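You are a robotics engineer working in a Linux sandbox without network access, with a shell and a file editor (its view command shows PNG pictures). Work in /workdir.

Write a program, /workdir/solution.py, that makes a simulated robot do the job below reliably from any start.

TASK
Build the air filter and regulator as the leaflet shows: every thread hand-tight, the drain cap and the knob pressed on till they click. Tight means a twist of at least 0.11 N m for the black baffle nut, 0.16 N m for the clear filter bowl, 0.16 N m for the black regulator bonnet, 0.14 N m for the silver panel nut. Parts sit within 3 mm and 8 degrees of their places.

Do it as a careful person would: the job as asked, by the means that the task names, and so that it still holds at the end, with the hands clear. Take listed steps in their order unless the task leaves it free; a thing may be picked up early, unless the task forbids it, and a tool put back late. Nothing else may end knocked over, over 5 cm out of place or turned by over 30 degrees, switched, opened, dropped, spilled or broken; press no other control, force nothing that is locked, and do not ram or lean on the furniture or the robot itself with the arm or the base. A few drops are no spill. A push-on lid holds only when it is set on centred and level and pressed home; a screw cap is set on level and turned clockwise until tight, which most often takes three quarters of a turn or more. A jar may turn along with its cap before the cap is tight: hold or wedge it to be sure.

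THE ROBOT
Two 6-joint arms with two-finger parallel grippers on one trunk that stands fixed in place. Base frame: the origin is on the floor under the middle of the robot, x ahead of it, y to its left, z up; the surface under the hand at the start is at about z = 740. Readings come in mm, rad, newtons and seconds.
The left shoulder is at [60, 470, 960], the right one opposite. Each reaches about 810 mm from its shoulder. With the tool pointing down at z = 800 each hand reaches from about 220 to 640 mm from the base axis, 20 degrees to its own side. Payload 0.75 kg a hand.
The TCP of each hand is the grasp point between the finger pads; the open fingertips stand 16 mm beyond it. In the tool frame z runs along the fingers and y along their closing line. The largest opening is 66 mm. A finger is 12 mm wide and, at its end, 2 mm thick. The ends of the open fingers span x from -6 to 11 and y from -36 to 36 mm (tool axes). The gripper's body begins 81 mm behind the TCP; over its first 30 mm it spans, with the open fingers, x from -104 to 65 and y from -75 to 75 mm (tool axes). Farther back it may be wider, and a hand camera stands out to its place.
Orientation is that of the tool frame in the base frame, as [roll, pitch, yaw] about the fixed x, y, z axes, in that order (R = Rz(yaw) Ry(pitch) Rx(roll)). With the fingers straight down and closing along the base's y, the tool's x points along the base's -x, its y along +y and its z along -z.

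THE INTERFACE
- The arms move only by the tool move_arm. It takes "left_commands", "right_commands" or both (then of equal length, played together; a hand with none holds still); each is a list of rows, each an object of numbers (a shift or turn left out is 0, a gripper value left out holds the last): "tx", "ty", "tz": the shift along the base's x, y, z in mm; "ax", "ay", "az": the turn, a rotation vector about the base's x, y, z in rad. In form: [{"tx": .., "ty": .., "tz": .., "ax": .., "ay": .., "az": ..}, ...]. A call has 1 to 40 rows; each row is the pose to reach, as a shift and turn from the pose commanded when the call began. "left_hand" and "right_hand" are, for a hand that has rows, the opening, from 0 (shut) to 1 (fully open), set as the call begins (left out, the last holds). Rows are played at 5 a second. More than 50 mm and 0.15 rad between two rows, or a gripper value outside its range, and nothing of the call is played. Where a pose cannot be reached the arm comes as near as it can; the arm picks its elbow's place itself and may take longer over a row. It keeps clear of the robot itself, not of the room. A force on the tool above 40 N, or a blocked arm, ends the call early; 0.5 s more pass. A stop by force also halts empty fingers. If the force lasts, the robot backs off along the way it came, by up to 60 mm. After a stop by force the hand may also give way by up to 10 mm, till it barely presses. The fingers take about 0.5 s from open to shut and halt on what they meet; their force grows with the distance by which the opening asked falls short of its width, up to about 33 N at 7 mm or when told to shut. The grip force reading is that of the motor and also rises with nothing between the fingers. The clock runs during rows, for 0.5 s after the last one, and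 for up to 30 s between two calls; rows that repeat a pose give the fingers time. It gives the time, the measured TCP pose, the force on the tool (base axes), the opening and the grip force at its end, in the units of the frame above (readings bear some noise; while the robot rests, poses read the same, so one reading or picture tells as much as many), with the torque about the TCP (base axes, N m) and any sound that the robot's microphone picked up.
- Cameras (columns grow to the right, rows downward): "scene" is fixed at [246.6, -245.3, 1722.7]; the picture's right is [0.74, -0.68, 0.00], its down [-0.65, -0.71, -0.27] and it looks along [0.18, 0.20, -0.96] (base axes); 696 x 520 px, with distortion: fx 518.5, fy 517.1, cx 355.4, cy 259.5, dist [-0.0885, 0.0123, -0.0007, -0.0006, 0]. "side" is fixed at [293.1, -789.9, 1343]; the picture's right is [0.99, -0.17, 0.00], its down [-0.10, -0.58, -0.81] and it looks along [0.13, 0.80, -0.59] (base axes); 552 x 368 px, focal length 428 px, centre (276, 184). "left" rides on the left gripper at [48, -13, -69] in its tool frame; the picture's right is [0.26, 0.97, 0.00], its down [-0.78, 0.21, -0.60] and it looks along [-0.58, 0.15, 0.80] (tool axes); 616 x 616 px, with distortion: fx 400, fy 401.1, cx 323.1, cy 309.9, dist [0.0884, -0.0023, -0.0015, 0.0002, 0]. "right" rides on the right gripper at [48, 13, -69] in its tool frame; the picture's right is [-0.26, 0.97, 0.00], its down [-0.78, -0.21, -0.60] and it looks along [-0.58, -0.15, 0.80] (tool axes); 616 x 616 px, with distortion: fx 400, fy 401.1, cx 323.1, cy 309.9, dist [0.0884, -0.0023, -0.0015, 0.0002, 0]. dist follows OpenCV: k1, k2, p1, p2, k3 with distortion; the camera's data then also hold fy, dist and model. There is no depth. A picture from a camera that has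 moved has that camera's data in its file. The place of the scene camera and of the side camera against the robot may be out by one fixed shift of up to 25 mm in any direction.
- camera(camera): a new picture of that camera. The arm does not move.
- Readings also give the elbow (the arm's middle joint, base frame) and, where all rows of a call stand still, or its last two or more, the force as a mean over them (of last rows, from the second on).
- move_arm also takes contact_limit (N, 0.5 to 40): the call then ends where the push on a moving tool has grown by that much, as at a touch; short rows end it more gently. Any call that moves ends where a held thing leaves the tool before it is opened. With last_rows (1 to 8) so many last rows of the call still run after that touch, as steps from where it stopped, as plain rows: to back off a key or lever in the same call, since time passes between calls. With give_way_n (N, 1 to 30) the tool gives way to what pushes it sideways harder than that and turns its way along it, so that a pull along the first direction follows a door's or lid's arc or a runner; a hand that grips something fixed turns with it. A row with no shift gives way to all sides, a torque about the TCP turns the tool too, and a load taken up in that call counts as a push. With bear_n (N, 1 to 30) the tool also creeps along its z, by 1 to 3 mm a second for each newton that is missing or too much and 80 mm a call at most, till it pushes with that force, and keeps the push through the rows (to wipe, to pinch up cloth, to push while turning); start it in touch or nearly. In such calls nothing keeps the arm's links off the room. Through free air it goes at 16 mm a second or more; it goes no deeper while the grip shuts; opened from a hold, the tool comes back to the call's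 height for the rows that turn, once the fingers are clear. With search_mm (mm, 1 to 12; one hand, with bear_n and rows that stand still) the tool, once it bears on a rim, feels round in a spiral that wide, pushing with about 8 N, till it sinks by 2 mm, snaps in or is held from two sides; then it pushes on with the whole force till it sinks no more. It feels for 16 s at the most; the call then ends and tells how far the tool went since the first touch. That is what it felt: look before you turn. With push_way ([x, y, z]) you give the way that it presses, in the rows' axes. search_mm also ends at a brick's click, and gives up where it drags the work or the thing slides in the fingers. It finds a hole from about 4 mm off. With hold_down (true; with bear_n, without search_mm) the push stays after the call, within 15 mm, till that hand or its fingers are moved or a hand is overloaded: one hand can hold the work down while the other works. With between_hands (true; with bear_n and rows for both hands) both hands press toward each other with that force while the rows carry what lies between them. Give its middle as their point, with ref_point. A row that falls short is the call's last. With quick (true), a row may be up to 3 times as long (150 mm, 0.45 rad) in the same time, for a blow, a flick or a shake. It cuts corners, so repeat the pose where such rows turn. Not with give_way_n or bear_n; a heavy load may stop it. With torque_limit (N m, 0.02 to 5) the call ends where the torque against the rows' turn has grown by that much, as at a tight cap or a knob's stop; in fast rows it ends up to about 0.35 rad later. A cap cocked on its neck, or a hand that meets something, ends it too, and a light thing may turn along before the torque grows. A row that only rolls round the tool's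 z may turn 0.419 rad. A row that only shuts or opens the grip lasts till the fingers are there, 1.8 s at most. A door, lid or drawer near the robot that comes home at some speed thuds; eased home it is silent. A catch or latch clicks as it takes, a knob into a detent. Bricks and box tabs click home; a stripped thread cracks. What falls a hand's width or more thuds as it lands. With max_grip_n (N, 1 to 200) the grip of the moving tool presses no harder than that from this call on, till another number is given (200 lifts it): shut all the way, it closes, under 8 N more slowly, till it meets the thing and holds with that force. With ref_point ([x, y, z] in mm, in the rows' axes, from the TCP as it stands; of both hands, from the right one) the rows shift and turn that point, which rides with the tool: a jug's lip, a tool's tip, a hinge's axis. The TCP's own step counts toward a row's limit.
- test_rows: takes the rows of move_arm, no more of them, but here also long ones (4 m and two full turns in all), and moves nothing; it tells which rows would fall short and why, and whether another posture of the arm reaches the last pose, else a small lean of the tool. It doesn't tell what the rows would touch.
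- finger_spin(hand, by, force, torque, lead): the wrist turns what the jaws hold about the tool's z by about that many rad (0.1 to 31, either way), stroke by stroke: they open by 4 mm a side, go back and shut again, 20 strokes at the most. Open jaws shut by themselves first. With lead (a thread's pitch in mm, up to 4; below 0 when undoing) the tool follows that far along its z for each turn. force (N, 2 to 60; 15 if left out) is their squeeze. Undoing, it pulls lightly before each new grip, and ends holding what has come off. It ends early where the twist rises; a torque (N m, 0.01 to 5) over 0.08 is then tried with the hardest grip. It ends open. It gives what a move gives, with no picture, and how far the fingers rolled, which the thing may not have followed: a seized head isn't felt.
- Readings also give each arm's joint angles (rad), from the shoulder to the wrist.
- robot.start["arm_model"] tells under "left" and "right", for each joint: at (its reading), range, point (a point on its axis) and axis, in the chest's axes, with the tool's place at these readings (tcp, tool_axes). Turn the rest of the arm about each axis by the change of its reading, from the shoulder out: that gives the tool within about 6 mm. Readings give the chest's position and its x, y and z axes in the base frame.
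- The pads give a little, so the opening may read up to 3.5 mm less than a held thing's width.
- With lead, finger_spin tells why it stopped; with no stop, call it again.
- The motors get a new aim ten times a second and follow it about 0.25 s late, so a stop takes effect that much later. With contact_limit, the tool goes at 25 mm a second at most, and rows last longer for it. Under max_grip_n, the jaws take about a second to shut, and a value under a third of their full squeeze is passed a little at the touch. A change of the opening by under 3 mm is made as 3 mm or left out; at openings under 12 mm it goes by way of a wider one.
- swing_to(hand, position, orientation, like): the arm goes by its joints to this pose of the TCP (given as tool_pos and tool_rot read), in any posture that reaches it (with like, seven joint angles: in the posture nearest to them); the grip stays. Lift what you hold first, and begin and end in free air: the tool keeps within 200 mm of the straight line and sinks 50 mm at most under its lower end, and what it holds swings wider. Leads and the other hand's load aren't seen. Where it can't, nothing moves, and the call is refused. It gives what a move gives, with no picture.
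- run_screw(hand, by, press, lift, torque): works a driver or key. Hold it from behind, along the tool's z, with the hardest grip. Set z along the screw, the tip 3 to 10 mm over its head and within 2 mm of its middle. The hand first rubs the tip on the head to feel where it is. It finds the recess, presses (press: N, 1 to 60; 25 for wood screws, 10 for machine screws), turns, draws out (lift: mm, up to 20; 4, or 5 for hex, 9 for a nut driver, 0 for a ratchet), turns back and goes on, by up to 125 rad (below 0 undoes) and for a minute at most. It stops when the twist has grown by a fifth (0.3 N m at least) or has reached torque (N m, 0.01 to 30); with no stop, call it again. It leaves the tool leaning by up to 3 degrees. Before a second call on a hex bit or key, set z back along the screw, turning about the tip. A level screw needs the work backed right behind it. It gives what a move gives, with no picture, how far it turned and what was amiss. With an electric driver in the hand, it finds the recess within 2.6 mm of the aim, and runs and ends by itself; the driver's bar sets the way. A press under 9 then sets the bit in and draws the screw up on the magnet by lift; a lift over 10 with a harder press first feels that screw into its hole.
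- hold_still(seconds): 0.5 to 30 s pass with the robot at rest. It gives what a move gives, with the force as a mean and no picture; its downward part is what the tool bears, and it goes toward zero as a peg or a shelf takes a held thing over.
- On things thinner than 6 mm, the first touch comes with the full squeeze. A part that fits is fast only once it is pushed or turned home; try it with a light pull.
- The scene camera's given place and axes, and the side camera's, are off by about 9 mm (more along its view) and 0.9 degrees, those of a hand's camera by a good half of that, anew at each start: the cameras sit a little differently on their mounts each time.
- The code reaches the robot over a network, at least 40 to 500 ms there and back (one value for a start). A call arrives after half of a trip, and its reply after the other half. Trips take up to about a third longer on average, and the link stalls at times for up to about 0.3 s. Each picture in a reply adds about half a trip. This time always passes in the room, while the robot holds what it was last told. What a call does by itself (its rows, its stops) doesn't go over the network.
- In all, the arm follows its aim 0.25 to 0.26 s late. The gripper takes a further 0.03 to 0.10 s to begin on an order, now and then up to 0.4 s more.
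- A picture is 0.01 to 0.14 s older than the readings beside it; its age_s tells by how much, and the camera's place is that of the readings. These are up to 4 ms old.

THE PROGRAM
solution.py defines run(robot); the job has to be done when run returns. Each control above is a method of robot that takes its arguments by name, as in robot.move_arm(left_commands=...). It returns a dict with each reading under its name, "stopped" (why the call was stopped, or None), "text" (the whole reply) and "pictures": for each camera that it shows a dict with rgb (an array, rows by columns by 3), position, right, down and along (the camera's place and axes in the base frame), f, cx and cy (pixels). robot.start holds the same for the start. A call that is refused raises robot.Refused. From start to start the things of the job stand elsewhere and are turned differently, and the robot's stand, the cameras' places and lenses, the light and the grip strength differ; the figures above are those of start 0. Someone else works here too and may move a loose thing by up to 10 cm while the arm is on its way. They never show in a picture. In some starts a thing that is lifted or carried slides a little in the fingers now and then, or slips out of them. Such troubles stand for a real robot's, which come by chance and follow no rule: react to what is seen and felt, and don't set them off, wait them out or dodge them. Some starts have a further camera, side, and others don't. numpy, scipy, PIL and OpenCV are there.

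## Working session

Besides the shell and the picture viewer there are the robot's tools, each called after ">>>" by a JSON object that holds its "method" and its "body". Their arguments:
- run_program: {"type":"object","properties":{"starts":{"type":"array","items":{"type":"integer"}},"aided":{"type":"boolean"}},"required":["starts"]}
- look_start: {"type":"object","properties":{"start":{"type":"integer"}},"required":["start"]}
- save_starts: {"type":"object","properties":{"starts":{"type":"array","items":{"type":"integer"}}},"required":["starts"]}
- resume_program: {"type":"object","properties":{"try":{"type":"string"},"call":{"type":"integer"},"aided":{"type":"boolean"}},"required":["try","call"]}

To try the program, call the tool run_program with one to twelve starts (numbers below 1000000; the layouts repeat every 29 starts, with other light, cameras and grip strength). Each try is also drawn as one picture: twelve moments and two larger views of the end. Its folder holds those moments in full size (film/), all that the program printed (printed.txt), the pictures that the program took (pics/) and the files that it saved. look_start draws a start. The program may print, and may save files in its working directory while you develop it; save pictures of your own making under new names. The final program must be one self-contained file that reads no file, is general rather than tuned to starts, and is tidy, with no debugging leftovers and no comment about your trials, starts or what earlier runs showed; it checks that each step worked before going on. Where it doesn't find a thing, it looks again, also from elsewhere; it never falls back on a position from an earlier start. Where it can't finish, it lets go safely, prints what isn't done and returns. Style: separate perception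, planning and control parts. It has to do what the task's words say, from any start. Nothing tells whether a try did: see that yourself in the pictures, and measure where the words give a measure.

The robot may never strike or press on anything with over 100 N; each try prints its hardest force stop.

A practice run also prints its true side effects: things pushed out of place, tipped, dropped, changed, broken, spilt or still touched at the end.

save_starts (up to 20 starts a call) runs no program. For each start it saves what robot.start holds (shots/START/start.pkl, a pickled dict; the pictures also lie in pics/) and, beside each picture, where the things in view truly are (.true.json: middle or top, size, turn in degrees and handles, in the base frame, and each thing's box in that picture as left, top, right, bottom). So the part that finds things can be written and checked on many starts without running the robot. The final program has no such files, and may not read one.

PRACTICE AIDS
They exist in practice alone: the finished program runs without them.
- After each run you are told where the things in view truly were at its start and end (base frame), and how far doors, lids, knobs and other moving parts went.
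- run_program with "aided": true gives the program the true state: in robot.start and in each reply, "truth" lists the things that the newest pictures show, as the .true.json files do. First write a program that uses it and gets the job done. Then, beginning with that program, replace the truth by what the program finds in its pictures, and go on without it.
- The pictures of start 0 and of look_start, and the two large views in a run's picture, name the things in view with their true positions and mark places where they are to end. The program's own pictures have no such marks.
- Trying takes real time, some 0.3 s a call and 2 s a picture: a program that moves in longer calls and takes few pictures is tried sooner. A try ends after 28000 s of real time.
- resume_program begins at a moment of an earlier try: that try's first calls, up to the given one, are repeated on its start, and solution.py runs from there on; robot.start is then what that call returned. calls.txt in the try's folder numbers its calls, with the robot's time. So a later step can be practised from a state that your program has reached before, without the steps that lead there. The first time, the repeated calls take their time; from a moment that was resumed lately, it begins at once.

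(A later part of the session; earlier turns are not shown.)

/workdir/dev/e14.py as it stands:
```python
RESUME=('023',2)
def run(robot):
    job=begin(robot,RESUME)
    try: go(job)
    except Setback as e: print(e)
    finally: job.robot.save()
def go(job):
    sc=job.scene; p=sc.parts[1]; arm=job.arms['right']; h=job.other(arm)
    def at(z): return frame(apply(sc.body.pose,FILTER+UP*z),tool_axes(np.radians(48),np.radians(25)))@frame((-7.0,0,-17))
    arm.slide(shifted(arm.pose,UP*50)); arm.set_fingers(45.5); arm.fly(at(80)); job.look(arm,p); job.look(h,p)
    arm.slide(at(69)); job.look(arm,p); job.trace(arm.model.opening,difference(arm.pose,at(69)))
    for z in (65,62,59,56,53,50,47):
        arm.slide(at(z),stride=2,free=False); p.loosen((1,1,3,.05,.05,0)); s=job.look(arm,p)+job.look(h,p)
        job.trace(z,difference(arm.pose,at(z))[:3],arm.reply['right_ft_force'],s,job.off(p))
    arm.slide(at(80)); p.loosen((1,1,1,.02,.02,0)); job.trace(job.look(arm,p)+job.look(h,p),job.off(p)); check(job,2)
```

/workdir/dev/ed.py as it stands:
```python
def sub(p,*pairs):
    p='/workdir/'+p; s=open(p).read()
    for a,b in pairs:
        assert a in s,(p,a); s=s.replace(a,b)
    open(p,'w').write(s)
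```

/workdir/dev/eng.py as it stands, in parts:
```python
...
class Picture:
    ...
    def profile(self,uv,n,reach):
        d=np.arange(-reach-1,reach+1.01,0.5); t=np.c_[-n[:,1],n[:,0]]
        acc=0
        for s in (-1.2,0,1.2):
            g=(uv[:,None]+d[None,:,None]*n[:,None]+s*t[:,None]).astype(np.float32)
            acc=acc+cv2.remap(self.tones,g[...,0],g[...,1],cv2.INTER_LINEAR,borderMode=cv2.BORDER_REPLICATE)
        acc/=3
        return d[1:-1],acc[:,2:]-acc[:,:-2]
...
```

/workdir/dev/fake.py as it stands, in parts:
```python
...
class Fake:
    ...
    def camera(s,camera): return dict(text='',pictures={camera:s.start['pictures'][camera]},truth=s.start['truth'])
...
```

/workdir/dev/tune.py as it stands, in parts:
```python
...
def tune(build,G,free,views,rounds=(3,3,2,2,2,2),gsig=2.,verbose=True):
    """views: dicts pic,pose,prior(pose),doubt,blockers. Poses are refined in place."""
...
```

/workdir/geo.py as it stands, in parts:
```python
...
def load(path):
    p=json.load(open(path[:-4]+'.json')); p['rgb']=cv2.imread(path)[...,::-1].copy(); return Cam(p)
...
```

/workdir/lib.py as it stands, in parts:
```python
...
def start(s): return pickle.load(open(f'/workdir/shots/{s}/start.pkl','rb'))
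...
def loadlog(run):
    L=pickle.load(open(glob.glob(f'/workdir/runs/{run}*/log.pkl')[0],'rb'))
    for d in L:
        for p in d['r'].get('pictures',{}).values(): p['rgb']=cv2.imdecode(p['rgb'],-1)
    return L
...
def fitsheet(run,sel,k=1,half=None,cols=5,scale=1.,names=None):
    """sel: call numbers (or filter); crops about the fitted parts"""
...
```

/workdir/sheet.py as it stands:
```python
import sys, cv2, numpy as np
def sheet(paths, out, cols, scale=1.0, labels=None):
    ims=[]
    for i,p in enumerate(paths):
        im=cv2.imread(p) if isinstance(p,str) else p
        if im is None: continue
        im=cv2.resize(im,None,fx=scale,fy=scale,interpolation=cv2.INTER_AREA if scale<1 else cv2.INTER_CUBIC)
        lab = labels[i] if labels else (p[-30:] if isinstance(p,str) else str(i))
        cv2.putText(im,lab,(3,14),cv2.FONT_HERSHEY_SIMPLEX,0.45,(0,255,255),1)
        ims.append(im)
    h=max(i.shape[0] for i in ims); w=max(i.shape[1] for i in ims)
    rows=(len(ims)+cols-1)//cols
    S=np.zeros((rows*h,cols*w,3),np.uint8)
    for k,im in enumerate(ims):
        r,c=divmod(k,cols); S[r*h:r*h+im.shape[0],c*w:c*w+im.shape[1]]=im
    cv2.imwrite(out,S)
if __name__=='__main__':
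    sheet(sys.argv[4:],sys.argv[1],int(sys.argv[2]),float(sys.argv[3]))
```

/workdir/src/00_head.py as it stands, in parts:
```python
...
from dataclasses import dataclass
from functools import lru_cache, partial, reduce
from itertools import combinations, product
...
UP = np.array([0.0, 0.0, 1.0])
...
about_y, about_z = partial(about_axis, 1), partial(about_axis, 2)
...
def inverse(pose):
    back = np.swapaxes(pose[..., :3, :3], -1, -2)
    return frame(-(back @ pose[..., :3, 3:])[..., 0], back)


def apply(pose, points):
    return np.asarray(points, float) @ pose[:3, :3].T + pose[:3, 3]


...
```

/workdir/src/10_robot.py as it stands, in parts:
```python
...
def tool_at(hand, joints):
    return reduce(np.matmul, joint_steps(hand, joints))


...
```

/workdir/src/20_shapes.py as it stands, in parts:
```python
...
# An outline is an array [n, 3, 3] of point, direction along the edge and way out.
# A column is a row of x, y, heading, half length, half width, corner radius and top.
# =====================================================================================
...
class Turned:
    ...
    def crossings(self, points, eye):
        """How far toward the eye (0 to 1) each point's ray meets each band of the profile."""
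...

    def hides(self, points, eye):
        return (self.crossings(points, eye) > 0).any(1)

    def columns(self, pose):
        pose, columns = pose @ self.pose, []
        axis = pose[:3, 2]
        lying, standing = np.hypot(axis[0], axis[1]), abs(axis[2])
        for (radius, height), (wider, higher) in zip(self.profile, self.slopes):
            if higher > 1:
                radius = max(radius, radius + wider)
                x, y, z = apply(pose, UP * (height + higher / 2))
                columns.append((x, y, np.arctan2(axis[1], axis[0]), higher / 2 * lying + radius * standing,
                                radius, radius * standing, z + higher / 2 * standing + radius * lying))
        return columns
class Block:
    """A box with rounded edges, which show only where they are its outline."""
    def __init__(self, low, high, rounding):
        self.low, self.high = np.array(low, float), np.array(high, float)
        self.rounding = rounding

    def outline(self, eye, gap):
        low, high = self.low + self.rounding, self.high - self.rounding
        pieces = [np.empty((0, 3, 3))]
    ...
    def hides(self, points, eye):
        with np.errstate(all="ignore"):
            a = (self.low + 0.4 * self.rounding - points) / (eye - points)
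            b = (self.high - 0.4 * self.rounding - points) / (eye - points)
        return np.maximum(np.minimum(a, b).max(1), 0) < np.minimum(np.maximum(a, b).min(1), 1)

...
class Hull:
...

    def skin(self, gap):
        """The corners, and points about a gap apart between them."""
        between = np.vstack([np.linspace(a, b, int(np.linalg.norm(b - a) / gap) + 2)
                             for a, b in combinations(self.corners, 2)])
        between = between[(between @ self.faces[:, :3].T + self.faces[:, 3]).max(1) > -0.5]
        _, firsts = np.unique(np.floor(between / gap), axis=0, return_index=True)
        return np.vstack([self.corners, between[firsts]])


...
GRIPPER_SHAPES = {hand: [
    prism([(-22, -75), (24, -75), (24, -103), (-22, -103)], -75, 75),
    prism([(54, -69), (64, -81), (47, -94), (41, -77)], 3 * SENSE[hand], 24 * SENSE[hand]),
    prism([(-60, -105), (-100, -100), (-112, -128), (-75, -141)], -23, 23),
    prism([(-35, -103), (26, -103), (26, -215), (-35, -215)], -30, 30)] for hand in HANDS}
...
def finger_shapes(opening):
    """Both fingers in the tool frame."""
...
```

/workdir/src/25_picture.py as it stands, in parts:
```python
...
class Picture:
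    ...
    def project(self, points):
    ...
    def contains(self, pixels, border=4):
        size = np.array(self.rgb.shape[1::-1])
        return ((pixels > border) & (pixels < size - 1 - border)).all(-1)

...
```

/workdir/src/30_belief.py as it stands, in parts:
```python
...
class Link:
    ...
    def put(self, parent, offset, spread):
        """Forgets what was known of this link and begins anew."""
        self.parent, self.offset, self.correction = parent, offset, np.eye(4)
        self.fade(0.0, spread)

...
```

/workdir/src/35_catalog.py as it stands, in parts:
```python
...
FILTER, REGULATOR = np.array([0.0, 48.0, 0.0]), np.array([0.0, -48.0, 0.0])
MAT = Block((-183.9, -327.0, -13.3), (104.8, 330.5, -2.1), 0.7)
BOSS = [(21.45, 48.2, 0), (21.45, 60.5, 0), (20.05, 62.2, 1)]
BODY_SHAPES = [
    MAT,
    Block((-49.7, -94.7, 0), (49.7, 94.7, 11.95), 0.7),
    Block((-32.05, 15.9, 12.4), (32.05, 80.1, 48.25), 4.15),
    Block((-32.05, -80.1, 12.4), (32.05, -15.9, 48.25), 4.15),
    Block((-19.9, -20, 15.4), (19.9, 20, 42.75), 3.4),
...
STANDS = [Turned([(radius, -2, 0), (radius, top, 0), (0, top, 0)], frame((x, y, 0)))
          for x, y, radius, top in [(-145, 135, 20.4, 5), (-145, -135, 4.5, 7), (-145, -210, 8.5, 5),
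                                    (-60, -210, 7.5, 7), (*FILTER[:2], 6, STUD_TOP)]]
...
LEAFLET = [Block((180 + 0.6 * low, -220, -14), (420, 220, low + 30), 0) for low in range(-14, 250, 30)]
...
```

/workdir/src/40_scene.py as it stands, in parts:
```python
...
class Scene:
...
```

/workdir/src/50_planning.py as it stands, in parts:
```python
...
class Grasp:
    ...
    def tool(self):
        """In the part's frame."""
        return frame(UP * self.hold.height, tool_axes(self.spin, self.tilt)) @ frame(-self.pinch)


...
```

>>> {"method": "resume_program", "body": {"try": "023_start0", "call": 83, "aided": true}}

```text
start 0: the program ran to its end; ended at 150 s after 32 calls; force stops 0; side effects: none; picture: runs/024_start0/film.png
truly, at the start (base frame, mm): red bowl seal middle [345.0, 70.0, 761.0], turned -90.0 degrees; white swirl vane middle [345.0, 150.0, 758.0], turned -90.0 degrees; bronze filter element middle [345.0, 225.0, 768.0], turned -90.0 degrees; black bowl guard middle [465.0, 225.0, 782.0], turned -90.0 degrees; small valve spring middle [379.0, -295.0, 763.0], turned -123.0 degrees; brass poppet middle [414.0, -179.0, 767.0], turned 104.0 degrees; white valve seat middle [345.0, -350.0, 763.0], turned -90.0 degrees; black diaphragm middle [285.0, -377.0, 755.0], turned -58.0 degrees; green main spring middle [308.0, -112.0, 768.0], turned 42.0 degrees; steel spring button middle [562.0, -354.0, 759.0], turned 127.0 degrees; black baffle nut middle [423.0, 87.0, 759.0], turned -124.0 degrees; clear filter bowl middle [540.0, 140.0, 800.0], turned -90.0 degrees; orange drain cap middle [430.0, 145.0, 759.0], turned -90.0 degrees; black regulator bonnet middle [499.0, -386.0, 778.0], turned -69.0 degrees; silver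 panel nut middle [631.0, -289.0, 745.0], turned -159.0 degrees; blue adjusting knob middle [587.0, -120.0, 767.0], turned -140.0 degrees
truly, at the end (base frame, mm): red bowl seal middle [490.0, -18.0, 804.0], turned -108.0 degrees; white swirl vane middle [345.0, 150.0, 758.0], turned -90.0 degrees; bronze filter element middle [345.0, 225.0, 768.0], turned -90.0 degrees; black bowl guard middle [465.0, 225.0, 782.0], turned -90.0 degrees; small valve spring middle [490.0, -113.0, 815.0], turned -118.0 degrees; brass poppet middle [414.0, -179.0, 767.0], turned 104.0 degrees; white valve seat middle [345.0, -350.0, 763.0], turned -90.0 degrees; black diaphragm middle [285.0, -377.0, 755.0], turned -58.0 degrees; green main spring middle [308.0, -112.0, 768.0], turned 42.0 degrees; steel spring button middle [562.0, -354.0, 759.0], turned 127.0 degrees; black baffle nut middle [423.0, 87.0, 759.0], turned -124.0 degrees; clear filter bowl middle [540.0, 140.0, 800.0], turned -90.0 degrees; orange drain cap middle [430.0, 145.0, 759.0], turned -90.0 degrees; black regulator bonnet middle [504.0, -385.0, 778.0], turned 14.0 degrees; silver panel nut middle [631.0, -289.0, 745.0], turned -159.0 degrees; blue adjusting knob middle [587.0, -120.0, 767.0], turned -140.0 degrees
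resumed [np.float64(0.1), np.float64(0.1)]
  91 45.2 [-1.1  1.4  2.2  0.3  0.1 -0.5]
  94 65 [-1.7  0.4 -0.5] [-3.7, -4.9, 3.7] [True, True] [-0.7 -0.5 58.2 -2.7 -3.3]
  97 62 [0.9 0.8 1.9] [-5.7, -4.5, 2.2] [True, True] [-0.1 -0.2 57.3 -3.6 -4.1]
  100 59 [0.8 0.4 2.6] [0.3, 0.3, 3.7] [True, True] [ 0.1  0.  55.2 -7.4 -8.1]
  103 56 [0.5 0.2 4.2] [-4.8, -5.6, 6.4] [True, True] [  0.3   0.4  53.9  -9.5 -10.8]
  106 53 [0.9 0.6 5.1] [-1.6, -2.9, 7.9] [True, True] [ 0.9  0.8 50.7 -9.6 -9.2]
  109 50 [1.5 1.2 3.9] [1.7, 2.8, 6.4] [True, True] [ 0.3  0.1 48.8 -9.8 -7.7]
  112 47 [1.6 1.2 6.5] [2.4, 2.6, 10.8] [True, False] [ 0.3  0.3 47.5 -7.7 -7.6]
  115 [True, True] [ 0.2  0.1 47.5 -5.5 -5.4]
CHECK 2 115
```

```bash
cd /workdir && python3 - <<'E'
from lib import *
fitsheet('024',[93,94,99,100,102,103,108,109,114,115],k=2,half=140,cols=5,scale=.55)
for d in loadlog('024'):
    if d['f']=='camera' and d['k']['camera']=='right': print(d['n'],[(t['centre'],t['tilt']) for t in d['r']['truth'] if 'seal' in t['name']],end='; ')
E
```

```text
88 [([489.0, -18.0, 816.0], 2)]; 91 [([489.0, -18.0, 816.0], 2)]; 93 [([489.0, -18.0, 815.0], 4)]; 96 [([490.0, -18.0, 814.0], 6)]; 99 [([490.0, -18.0, 812.0], 11)]; 102 [([490.0, -17.0, 811.0], 15)]; 105 [([490.0, -17.0, 809.0], 10)]; 108 [([490.0, -18.0, 805.0], 0)]; 111 [([490.0, -18.0, 804.0], 0)]; 114 [([490.0, -18.0, 804.0], 0)]; 
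```

View /workdir/v/a.png

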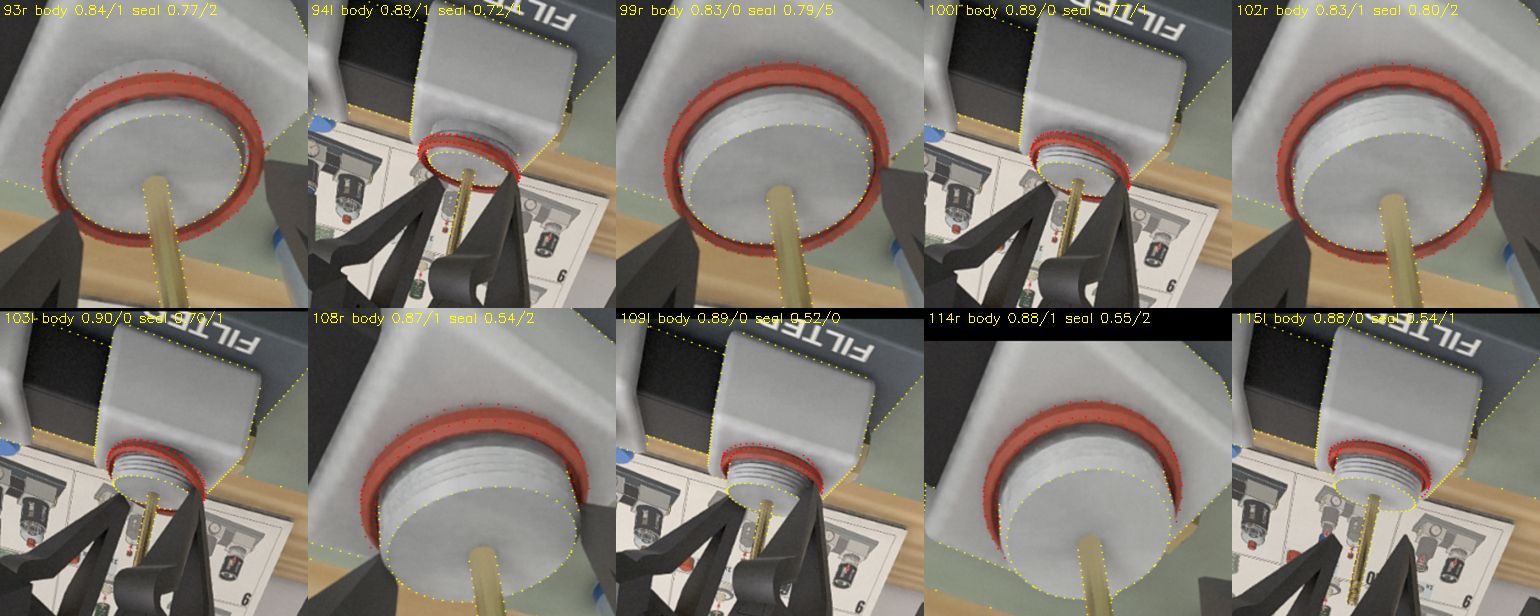

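```bash
cd /workdir
python3 - <<'E'
from lib import *
L=[d for d in loadlog('012_start19') if d['f']=='camera' and d['k']['camera']!='scene' and d['fits']]
sheet([Picture(d['r']['pictures'][d['k']['camera']]).rgb[::-1,::-1,::-1] for d in L],'/workdir/v/a.png',4,.6,[str(d['n'])+d['k']['camera'] for d in L])
E
```

```text
(no output)
```

View /workdir/v/a.png

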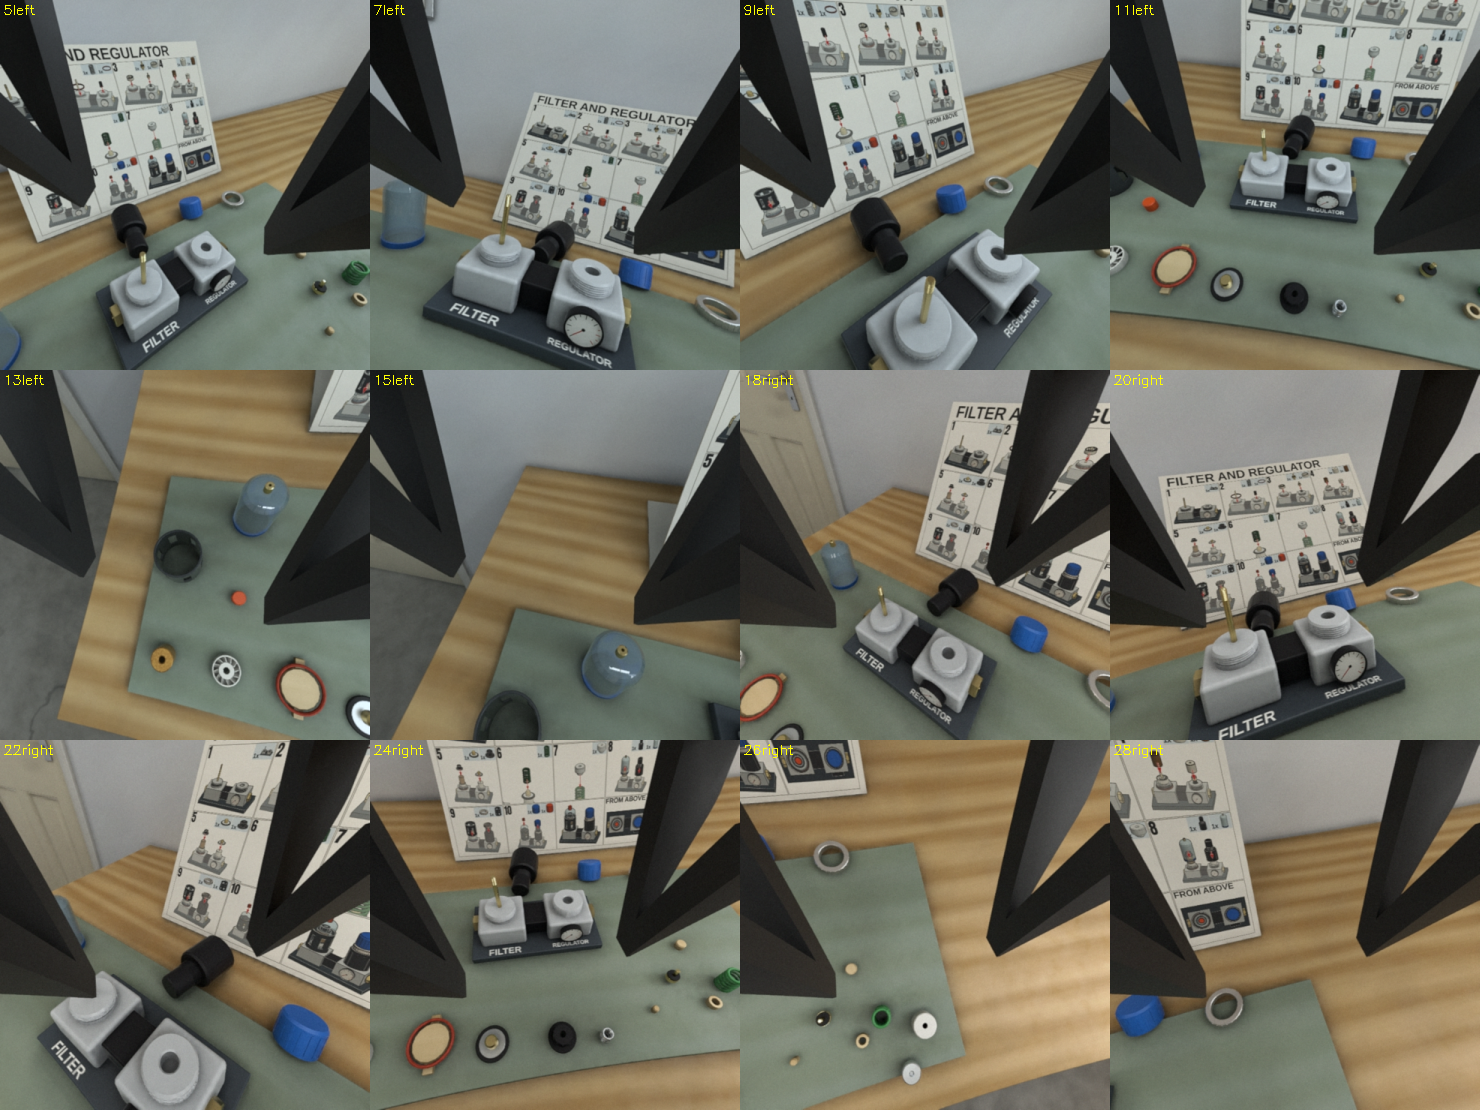

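```bash
cd /workdir && python3 - <<'E'
from lib import *
ims=[];lab=[]
for s in (2,4,9,15,16,23,27,28,35):
    L=[d for d in loadlog('012_start%d/'%s) if d['f']=='camera' and d['k']['camera']!='scene' and d['fits']] if False else [d for d in pickle.load(open('runs/012_start%d/log.pkl'%s,'rb')) if d['f']=='camera' and d['k']['camera']!='scene' and d['fits']]
    d=L[9]; ims.append(cv2.imdecode(d['r']['pictures'][d['k']['camera']]['rgb'],-1)[::-1,::-1,::-1][120:]); lab.append(str(s))
sheet(ims,'/workdir/v/a.png',3,.8,lab)
E
```

```text
(no output)
```

View /workdir/v/a.png

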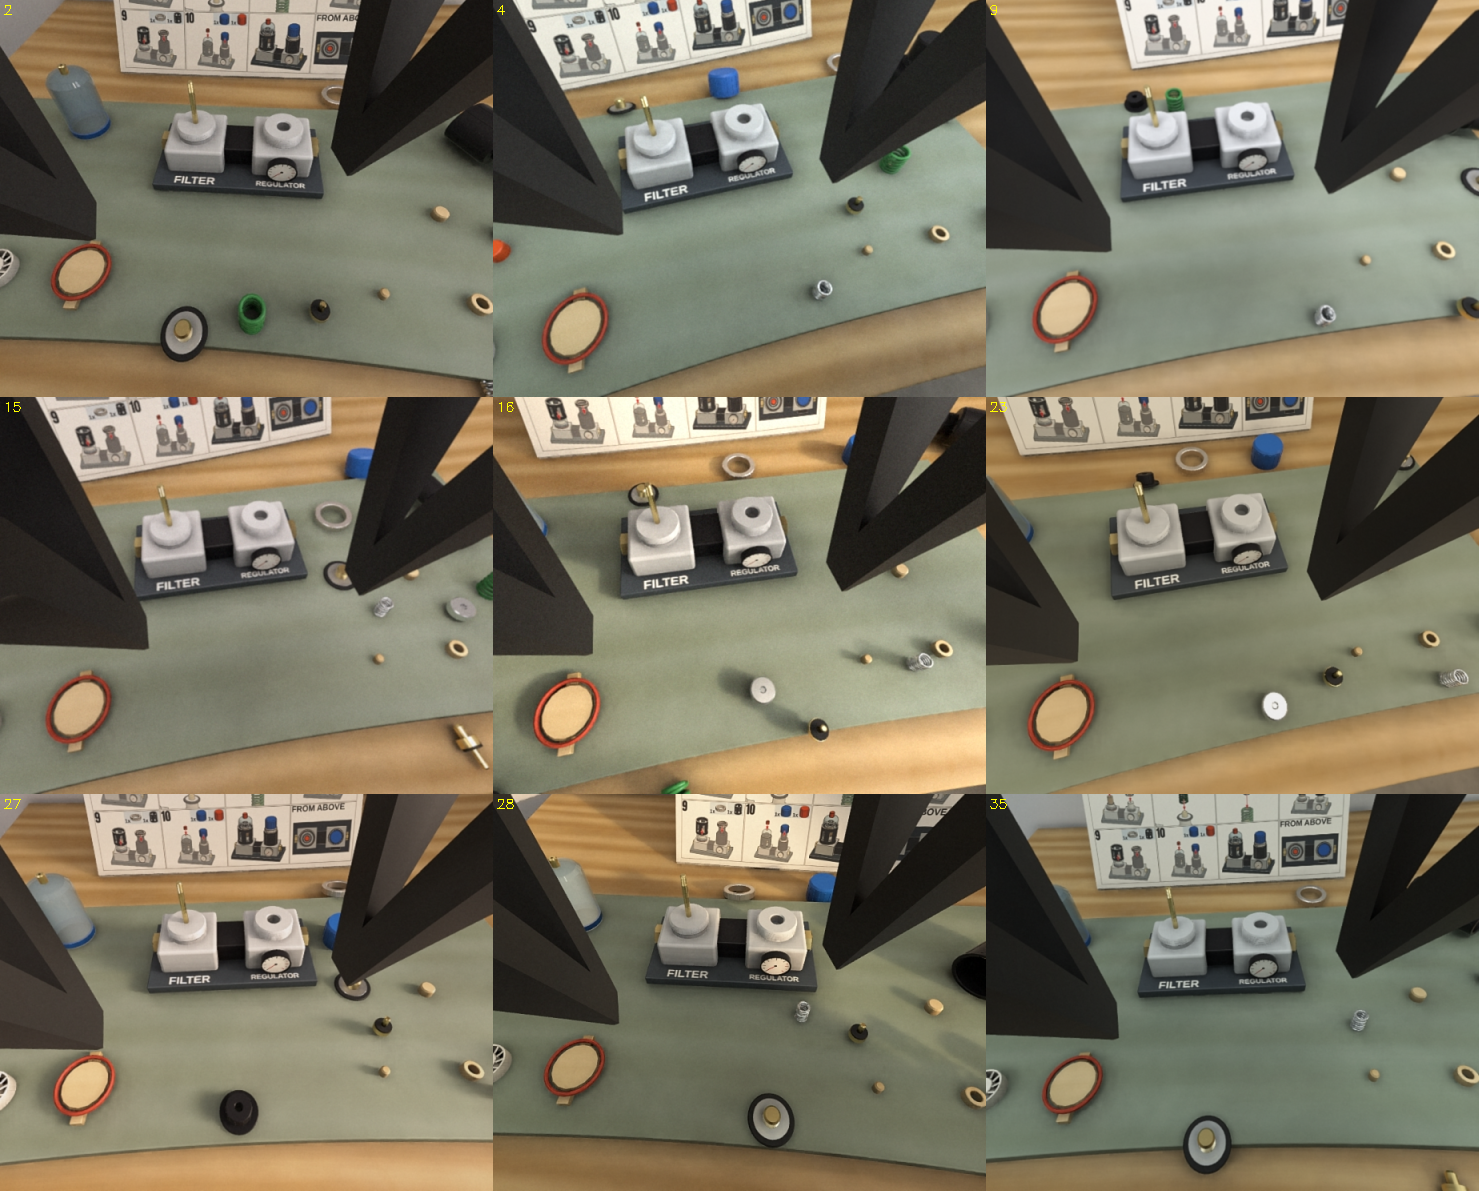

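```bash
cd /workdir && cat >> lib.py <<'E'
def survey_views(s,run='012'):
    L=pickle.load(open('/workdir/runs/%s_start%d/log.pkl'%(run,s),'rb')); V=[]
    for d in L:
        if d['f']=='camera' and d['k']['camera']!='scene' and d.get('fits'):
            h=d['k']['camera']; p=dict(d['r']['pictures'][h]); p['rgb']=cv2.imdecode(p['rgb'],-1); f=d['fits'][0]
            cam=f['body']@inverse(f['pose']); fix=cam@inverse(f['camera'])
            V.append(dict(n=d['n'],hand=h,pic=Picture(p),camera=cam,body=f['body'],support=f['support'],tools={k:((fix if k==h else np.eye(4))@t,o) for k,(t,o) in f['tools'].items()}))
    return V
E
python3 - <<'E'
from lib import *
ims=[];lab=[]
for s in (2,4,16,35):
    V=survey_views(s); X,Y=np.meshgrid(np.arange(300,-330,-1.5),np.arange(620,-720,-1.5),indexing='ij'); st=[]
    for v in V:
        P=apply(inverse(v['camera'])@v['body'],np.c_[X.ravel(),Y.ravel(),0*X.ravel()-14]); px=v['pic'].project(P).reshape(*X.shape,2).astype('f4')
        im=cv2.remap(v['pic'].rgb,px[...,0],px[...,1],1).astype('f4'); bad=~v['pic'].contains(px)|(P[:,2]<10).reshape(X.shape)|(im.max(2)<55); im[bad]=np.nan; st.append(im)
    m=np.nan_to_num(np.nanmedian(st,0)).astype('u1')[...,::-1].copy()
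    for x in range(-300,301,100): cv2.line(m,(0,int((300-x)/1.5)),(20,int((300-x)/1.5)),(0,255,255)); cv2.putText(m,str(x),(22,int((300-x)/1.5)),0,.4,(0,255,255))
    for y in range(-700,601,100): cv2.putText(m,'|%d'%y,(int((620-y)/1.5),412),0,.4,(0,255,255))
    ims.append(m); lab.append('%d %s'%(s,V[-1]['body'][:2,3].round()))
sheet(ims,'/workdir/v/a.png',2,.85,lab)
E
```

```text
<stdin>:8: RuntimeWarning: All-NaN slice encountered
```

View /workdir/v/a.png

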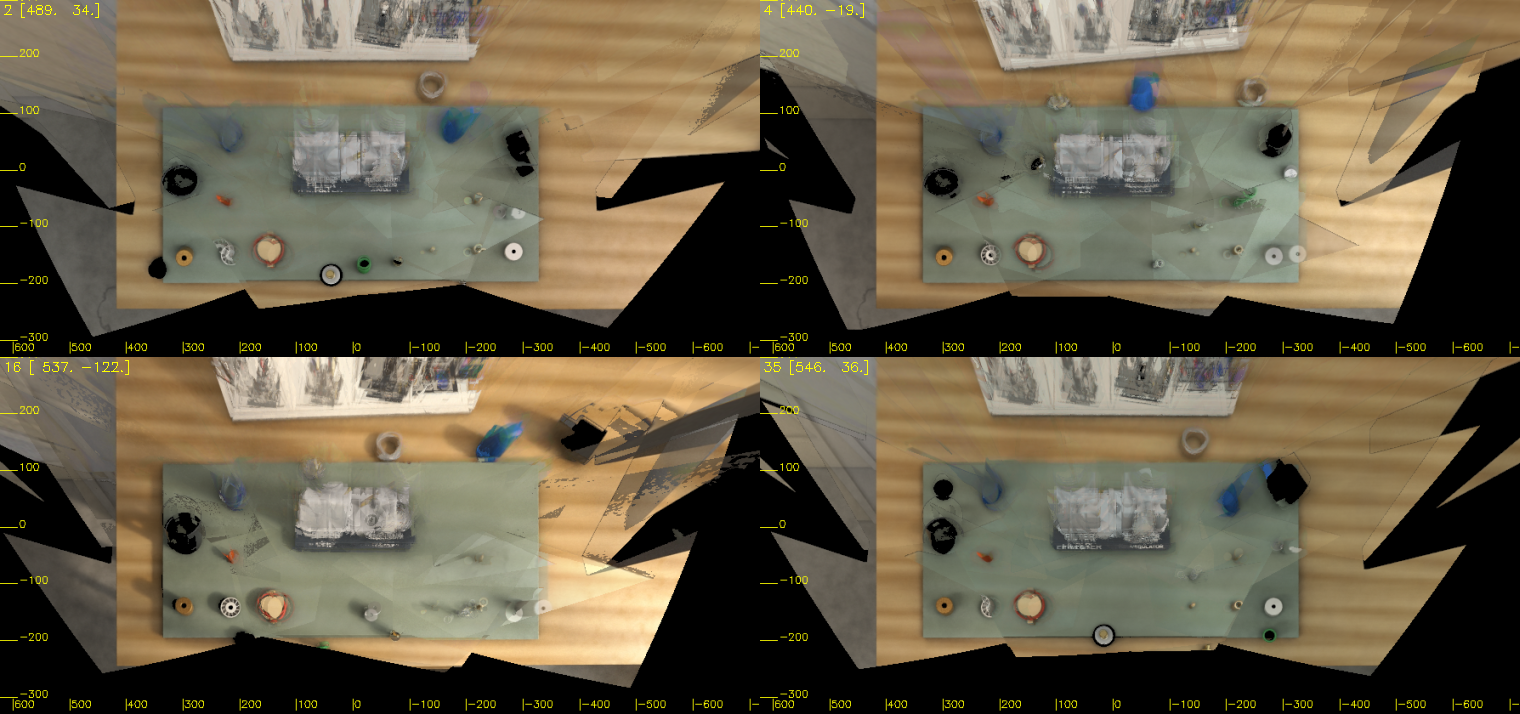

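```bash
cd /workdir && python3 - <<'E'
exec(open('dev/tune.py').read())
for s in (2,4,19,27,35):
    views=[]
    for v in survey_views(s):
        T=inverse(v['camera'])@v['body']; bl=[(sh,inverse(v['camera'])@t) for k,(t,o) in v['tools'].items() for sh in finger_shapes(round(o,1))]
        if v['support']>.6: views.append(dict(pic=v['pic'],pose=T,prior=T,doubt=np.diag(np.square([1,1,1,.003,.003,.003])),blockers=bl))
    G=dict(x0=-183.9,y0=-325.,x1=104.8,y1=330.5)
    tune(lambda g:[Block((g.x0,g.y0,-13.3),(g.x1,g.y1,-2.1),.7)]+BODY_SHAPES[1:],G,list(G),views,(7,6,4,3,2,2),gsig=5)
E
```

```text
{'x0': -185.83, 'y0': -327.59, 'x1': 104.6, 'y1': 330.47}
support [0.86 0.83 0.89 0.86 0.66 0.9  0.85 0.86 0.9  0.86 0.83 0.91]
{'x0': -185.09, 'y0': -327.97, 'x1': 104.62, 'y1': 329.99}
support [0.86 0.84 0.89 0.84 0.71 0.94 0.85 0.85 0.88 0.84 0.72 0.91]
{'x0': -185.72, 'y0': -328.08, 'x1': 104.61, 'y1': 330.34}
support [0.82 0.81 0.84 0.82 0.68 0.89 0.83 0.83 0.87 0.83 0.8  0.81]
{'x0': -182.8, 'y0': -328.63, 'x1': 104.59, 'y1': 330.02}
support [0.81 0.83 0.83 0.83 0.75 0.88 0.86 0.91 0.92 0.88 0.77 0.96]
{'x0': -183.63, 'y0': -327.25, 'x1': 104.65, 'y1': 330.44}
support [0.88 0.85 0.91 0.88 0.68 0.92 0.9  0.84 0.88 0.86 0.61 0.71]
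```

```bash
cd /workdir && python3 - <<'E'
exec(open('dev/ed.py').read())
sub('src/35_catalog.py',('MAT = Block((-183.9, -327.0, -13.3), (104.8, 330.5, -2.1), 0.7)','MAT = Block((-185.0, -328.0, -13.3), (104.7, 330.2, -2.1), 0.7)\nWORK_AREA = Block((-240, -560, -60), (300, 414, -14.1), 0)'))
sub('src/20_shapes.py',
('''    def hides(self, points, eye):
        return (self.crossings(points, eye) > 0).any(1)
''','''    def hides(self, points, eye):
        return (self.crossings(points, eye) > 0).any(1)

    @cached_property
    def rings(self):
        """Points round each row of the profile."""
        circle = about_z(np.linspace(0, 2 * np.pi, 20, False))[:, :, 0]
        return apply(self.pose, np.array([circle * radius + UP * height for radius, height in self.profile]))

    @cached_property
    def lumps(self):
        return [self.rings[i:i + 2].reshape(-1, 3) for i in np.flatnonzero(self.slopes[:, 1] > 0)]
'''),
('''        self.rounding = rounding

''','''        self.rounding = rounding
        self.lumps = [np.array(list(product(*np.linspace(low, high, 5).T)))]

'''),
('''    def skin(self, gap):''','''    @cached_property
    def lumps(self):
        return [self.skin(12)]

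    def skin(self, gap):'''),
('# A column is a row','# Lumps are clouds of points whose convex hulls make up the shape.\n# A column is a row'))
sub('src/00_head.py',('import lru_cache,','import cached_property, lru_cache,'))
E
cat > src/45_finding.py <<'E'


# =====================================================================================
# Perception: finding the parts that lie about. What differs from the bare mat and table is
# matched with each part's silhouette in the ways it can rest, then with its edges and colour.
# Colours are logarithms of red, green and blue, less those of the mat.
# =====================================================================================

WOOD = np.array([0.27, -0.04, -0.35])


def paint(canvas, picture, shapes, pose, origin=(0, 0)):
    """Adds the silhouette of shapes that have this pose before the camera."""
    for lump in (lump for shape in shapes for lump in shape.lumps):
        points = apply(pose, lump)
        points = points[points[:, 2] > 4]
        if len(points) > 2:
            pixels = np.clip(picture.project(points) - origin, -3000, 3000)
            cv2.fillConvexPoly(canvas, cv2.convexHull(np.rint(pixels * 8).astype(np.int32)), 1, shift=3)
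    return canvas


def grown(mask, pixels):
    return cv2.dilate(mask.astype(np.uint8), cv2.getStructuringElement(cv2.MORPH_ELLIPSE, (2 * pixels + 1,) * 2)) > 0


def within(block, points):
    return ((points > block.low) & (points < block.high))[..., :2].all(-1)


class Clutter:
    """What a hand's picture shows besides the mat, the table and all that is known."""

    def __init__(self, scene, hand, picture):
        self.picture, self.camera = picture, scene.hands[hand].camera.pose
        self.body = inverse(self.camera) @ scene.body.pose
        size = picture.rgb.shape[:2]
        eye = inverse(self.body)[:3, 3]
        rays = (picture.rays(np.indices(size)[::-1].reshape(2, -1).T) @ self.body[:3, :3]).reshape(*size, 3)
        on_mat, on_table = (eye + rays * (eye[2] - top) / np.maximum(-rays[..., 2:], 1e-3)
                            for top in (MAT.high[2], WORK_AREA.high[2]))
        mat, wood = within(MAT, on_mat), within(WORK_AREA, on_table)
        wood &= ~mat & ~within(MAT, on_table)
        self.scale = picture.focal[0] / (eye[2] - MAT.high[2])

        known = paint(np.zeros(size, np.uint8), picture, LEAFLET, self.body)
        paint(known, picture, BODY_SHAPES[1:] + STANDS[1:], self.body)
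        for name, model in scene.hands.items():
            paint(known, picture, model.tool.shapes + (GRIPPER_SHAPES[name] if name != hand else []),
                  inverse(self.camera) @ model.tool.pose)
        self.open = ~grown(known, 4) & (mat | wood)
        margin = int(1.5 + 1.5 * self.scale)
        near_mat, near_wood = ~grown(~mat, margin), ~grown(~wood, margin)

        self.colour = np.log(cv2.GaussianBlur(picture.rgb.astype(np.float32), (0, 0), 0.8) + 6)
        self.colour -= self.light(near_mat & self.open, near_wood & self.open)
        as_mat, as_wood = self.oddness(self.colour, 0.055), self.oddness(self.colour - WOOD, 0.11)
        self.odd = np.where(near_mat, as_mat, np.where(near_wood, as_wood, np.minimum(as_mat, as_wood)))

    @staticmethod
    def oddness(change, tint):
        """Over 1 where a change of colour is more than shade or grain can make."""
        brighter = change.mean(-1)
        hue = np.linalg.norm(change - brighter[..., None], axis=-1)
        return np.hypot(hue / (tint + 0.12 * np.abs(brighter)), brighter / np.where(brighter > 0, 0.27, 0.85))

    def light(self, mat, wood):
        """The colour that the mat would have at each pixel."""
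        bare = np.where(wood[..., None], self.colour - WOOD, self.colour).astype(np.float32)[::4, ::4]
        ground = (mat | wood)[::4, ::4]
        overall = light = np.median(bare[ground], axis=0) if ground.any() else np.zeros(3)
        for tint, span in ((0.16, 40), (0.1, 18), (0.07, 12)):
            weight = (ground & (self.oddness(bare - light, tint) < 1.0)).astype(np.float32)
            blur = partial(cv2.GaussianBlur, ksize=(0, 0), sigmaX=span * self.scale / 4)
            light = (blur(bare * weight[..., None]) + 0.01 * light) / (blur(weight) + 0.01)[..., None]
        return cv2.resize(light.astype(np.float32), self.colour.shape[1::-1])
E
cat >> lib.py <<'E'
class _L:
    def __init__(s,**k): vars(s).update(k)
def view_scene(v,s=None):
    sc=Scene(start(0)); sc.body.put(None,v['body'],0)
    for h,m in sc.hands.items():
        t,o=v['tools'][h]; m.tool.put(None,t,0); m.tool.shapes=finger_shapes(round(o,1))
        if h==v['hand']: m.camera.put(None,v['camera'],0)
    return sc
E
python3 - <<'E'
from lib import *
ims=[]
for s,i in ((2,9),(16,9),(28,9),(16,10),(15,10),(19,4)):
    v=survey_views(s)[i]; t=time.time(); c=Clutter(view_scene(v),v['hand'],v['pic']); print(time.time()-t)
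    im=(v['pic'].rgb[...,::-1]*.7).astype('u1'); im[(c.odd>1)&c.open]=(0,0,255); im[~c.open]//=3; ims.append(im[::-1,::-1])
    f=np.log(v['pic'].rgb+6.); g=c.open&(c.odd<1); w=(c.colour[...,0]-c.colour[...,2])>.3
    print(np.median(f[c.open&w],0)-np.median(f[c.open&~w],0),np.median(c.colour[c.open&w],0))
sheet(ims,'/workdir/v/a.png',3,.8)
E
```

```text
0.15297365188598633
[ 0.19 -0.07 -0.3 ] [ 0.27 -0.04 -0.35]
0.13773107528686523
[ 0.31  0.07 -0.15] [ 0.27 -0.04 -0.35]
0.1342151165008545
[ 0.22 -0.05 -0.28] [ 0.26 -0.05 -0.36]
0.1312568187713623
[ 0.36  0.12 -0.1 ] [ 0.28 -0.03 -0.33]
0.1345677375793457
[ 0.3   0.06 -0.18] [ 0.27 -0.04 -0.34]
0.13092446327209473
[ 0.29  0.02 -0.24] [ 0.27 -0.04 -0.35]
```

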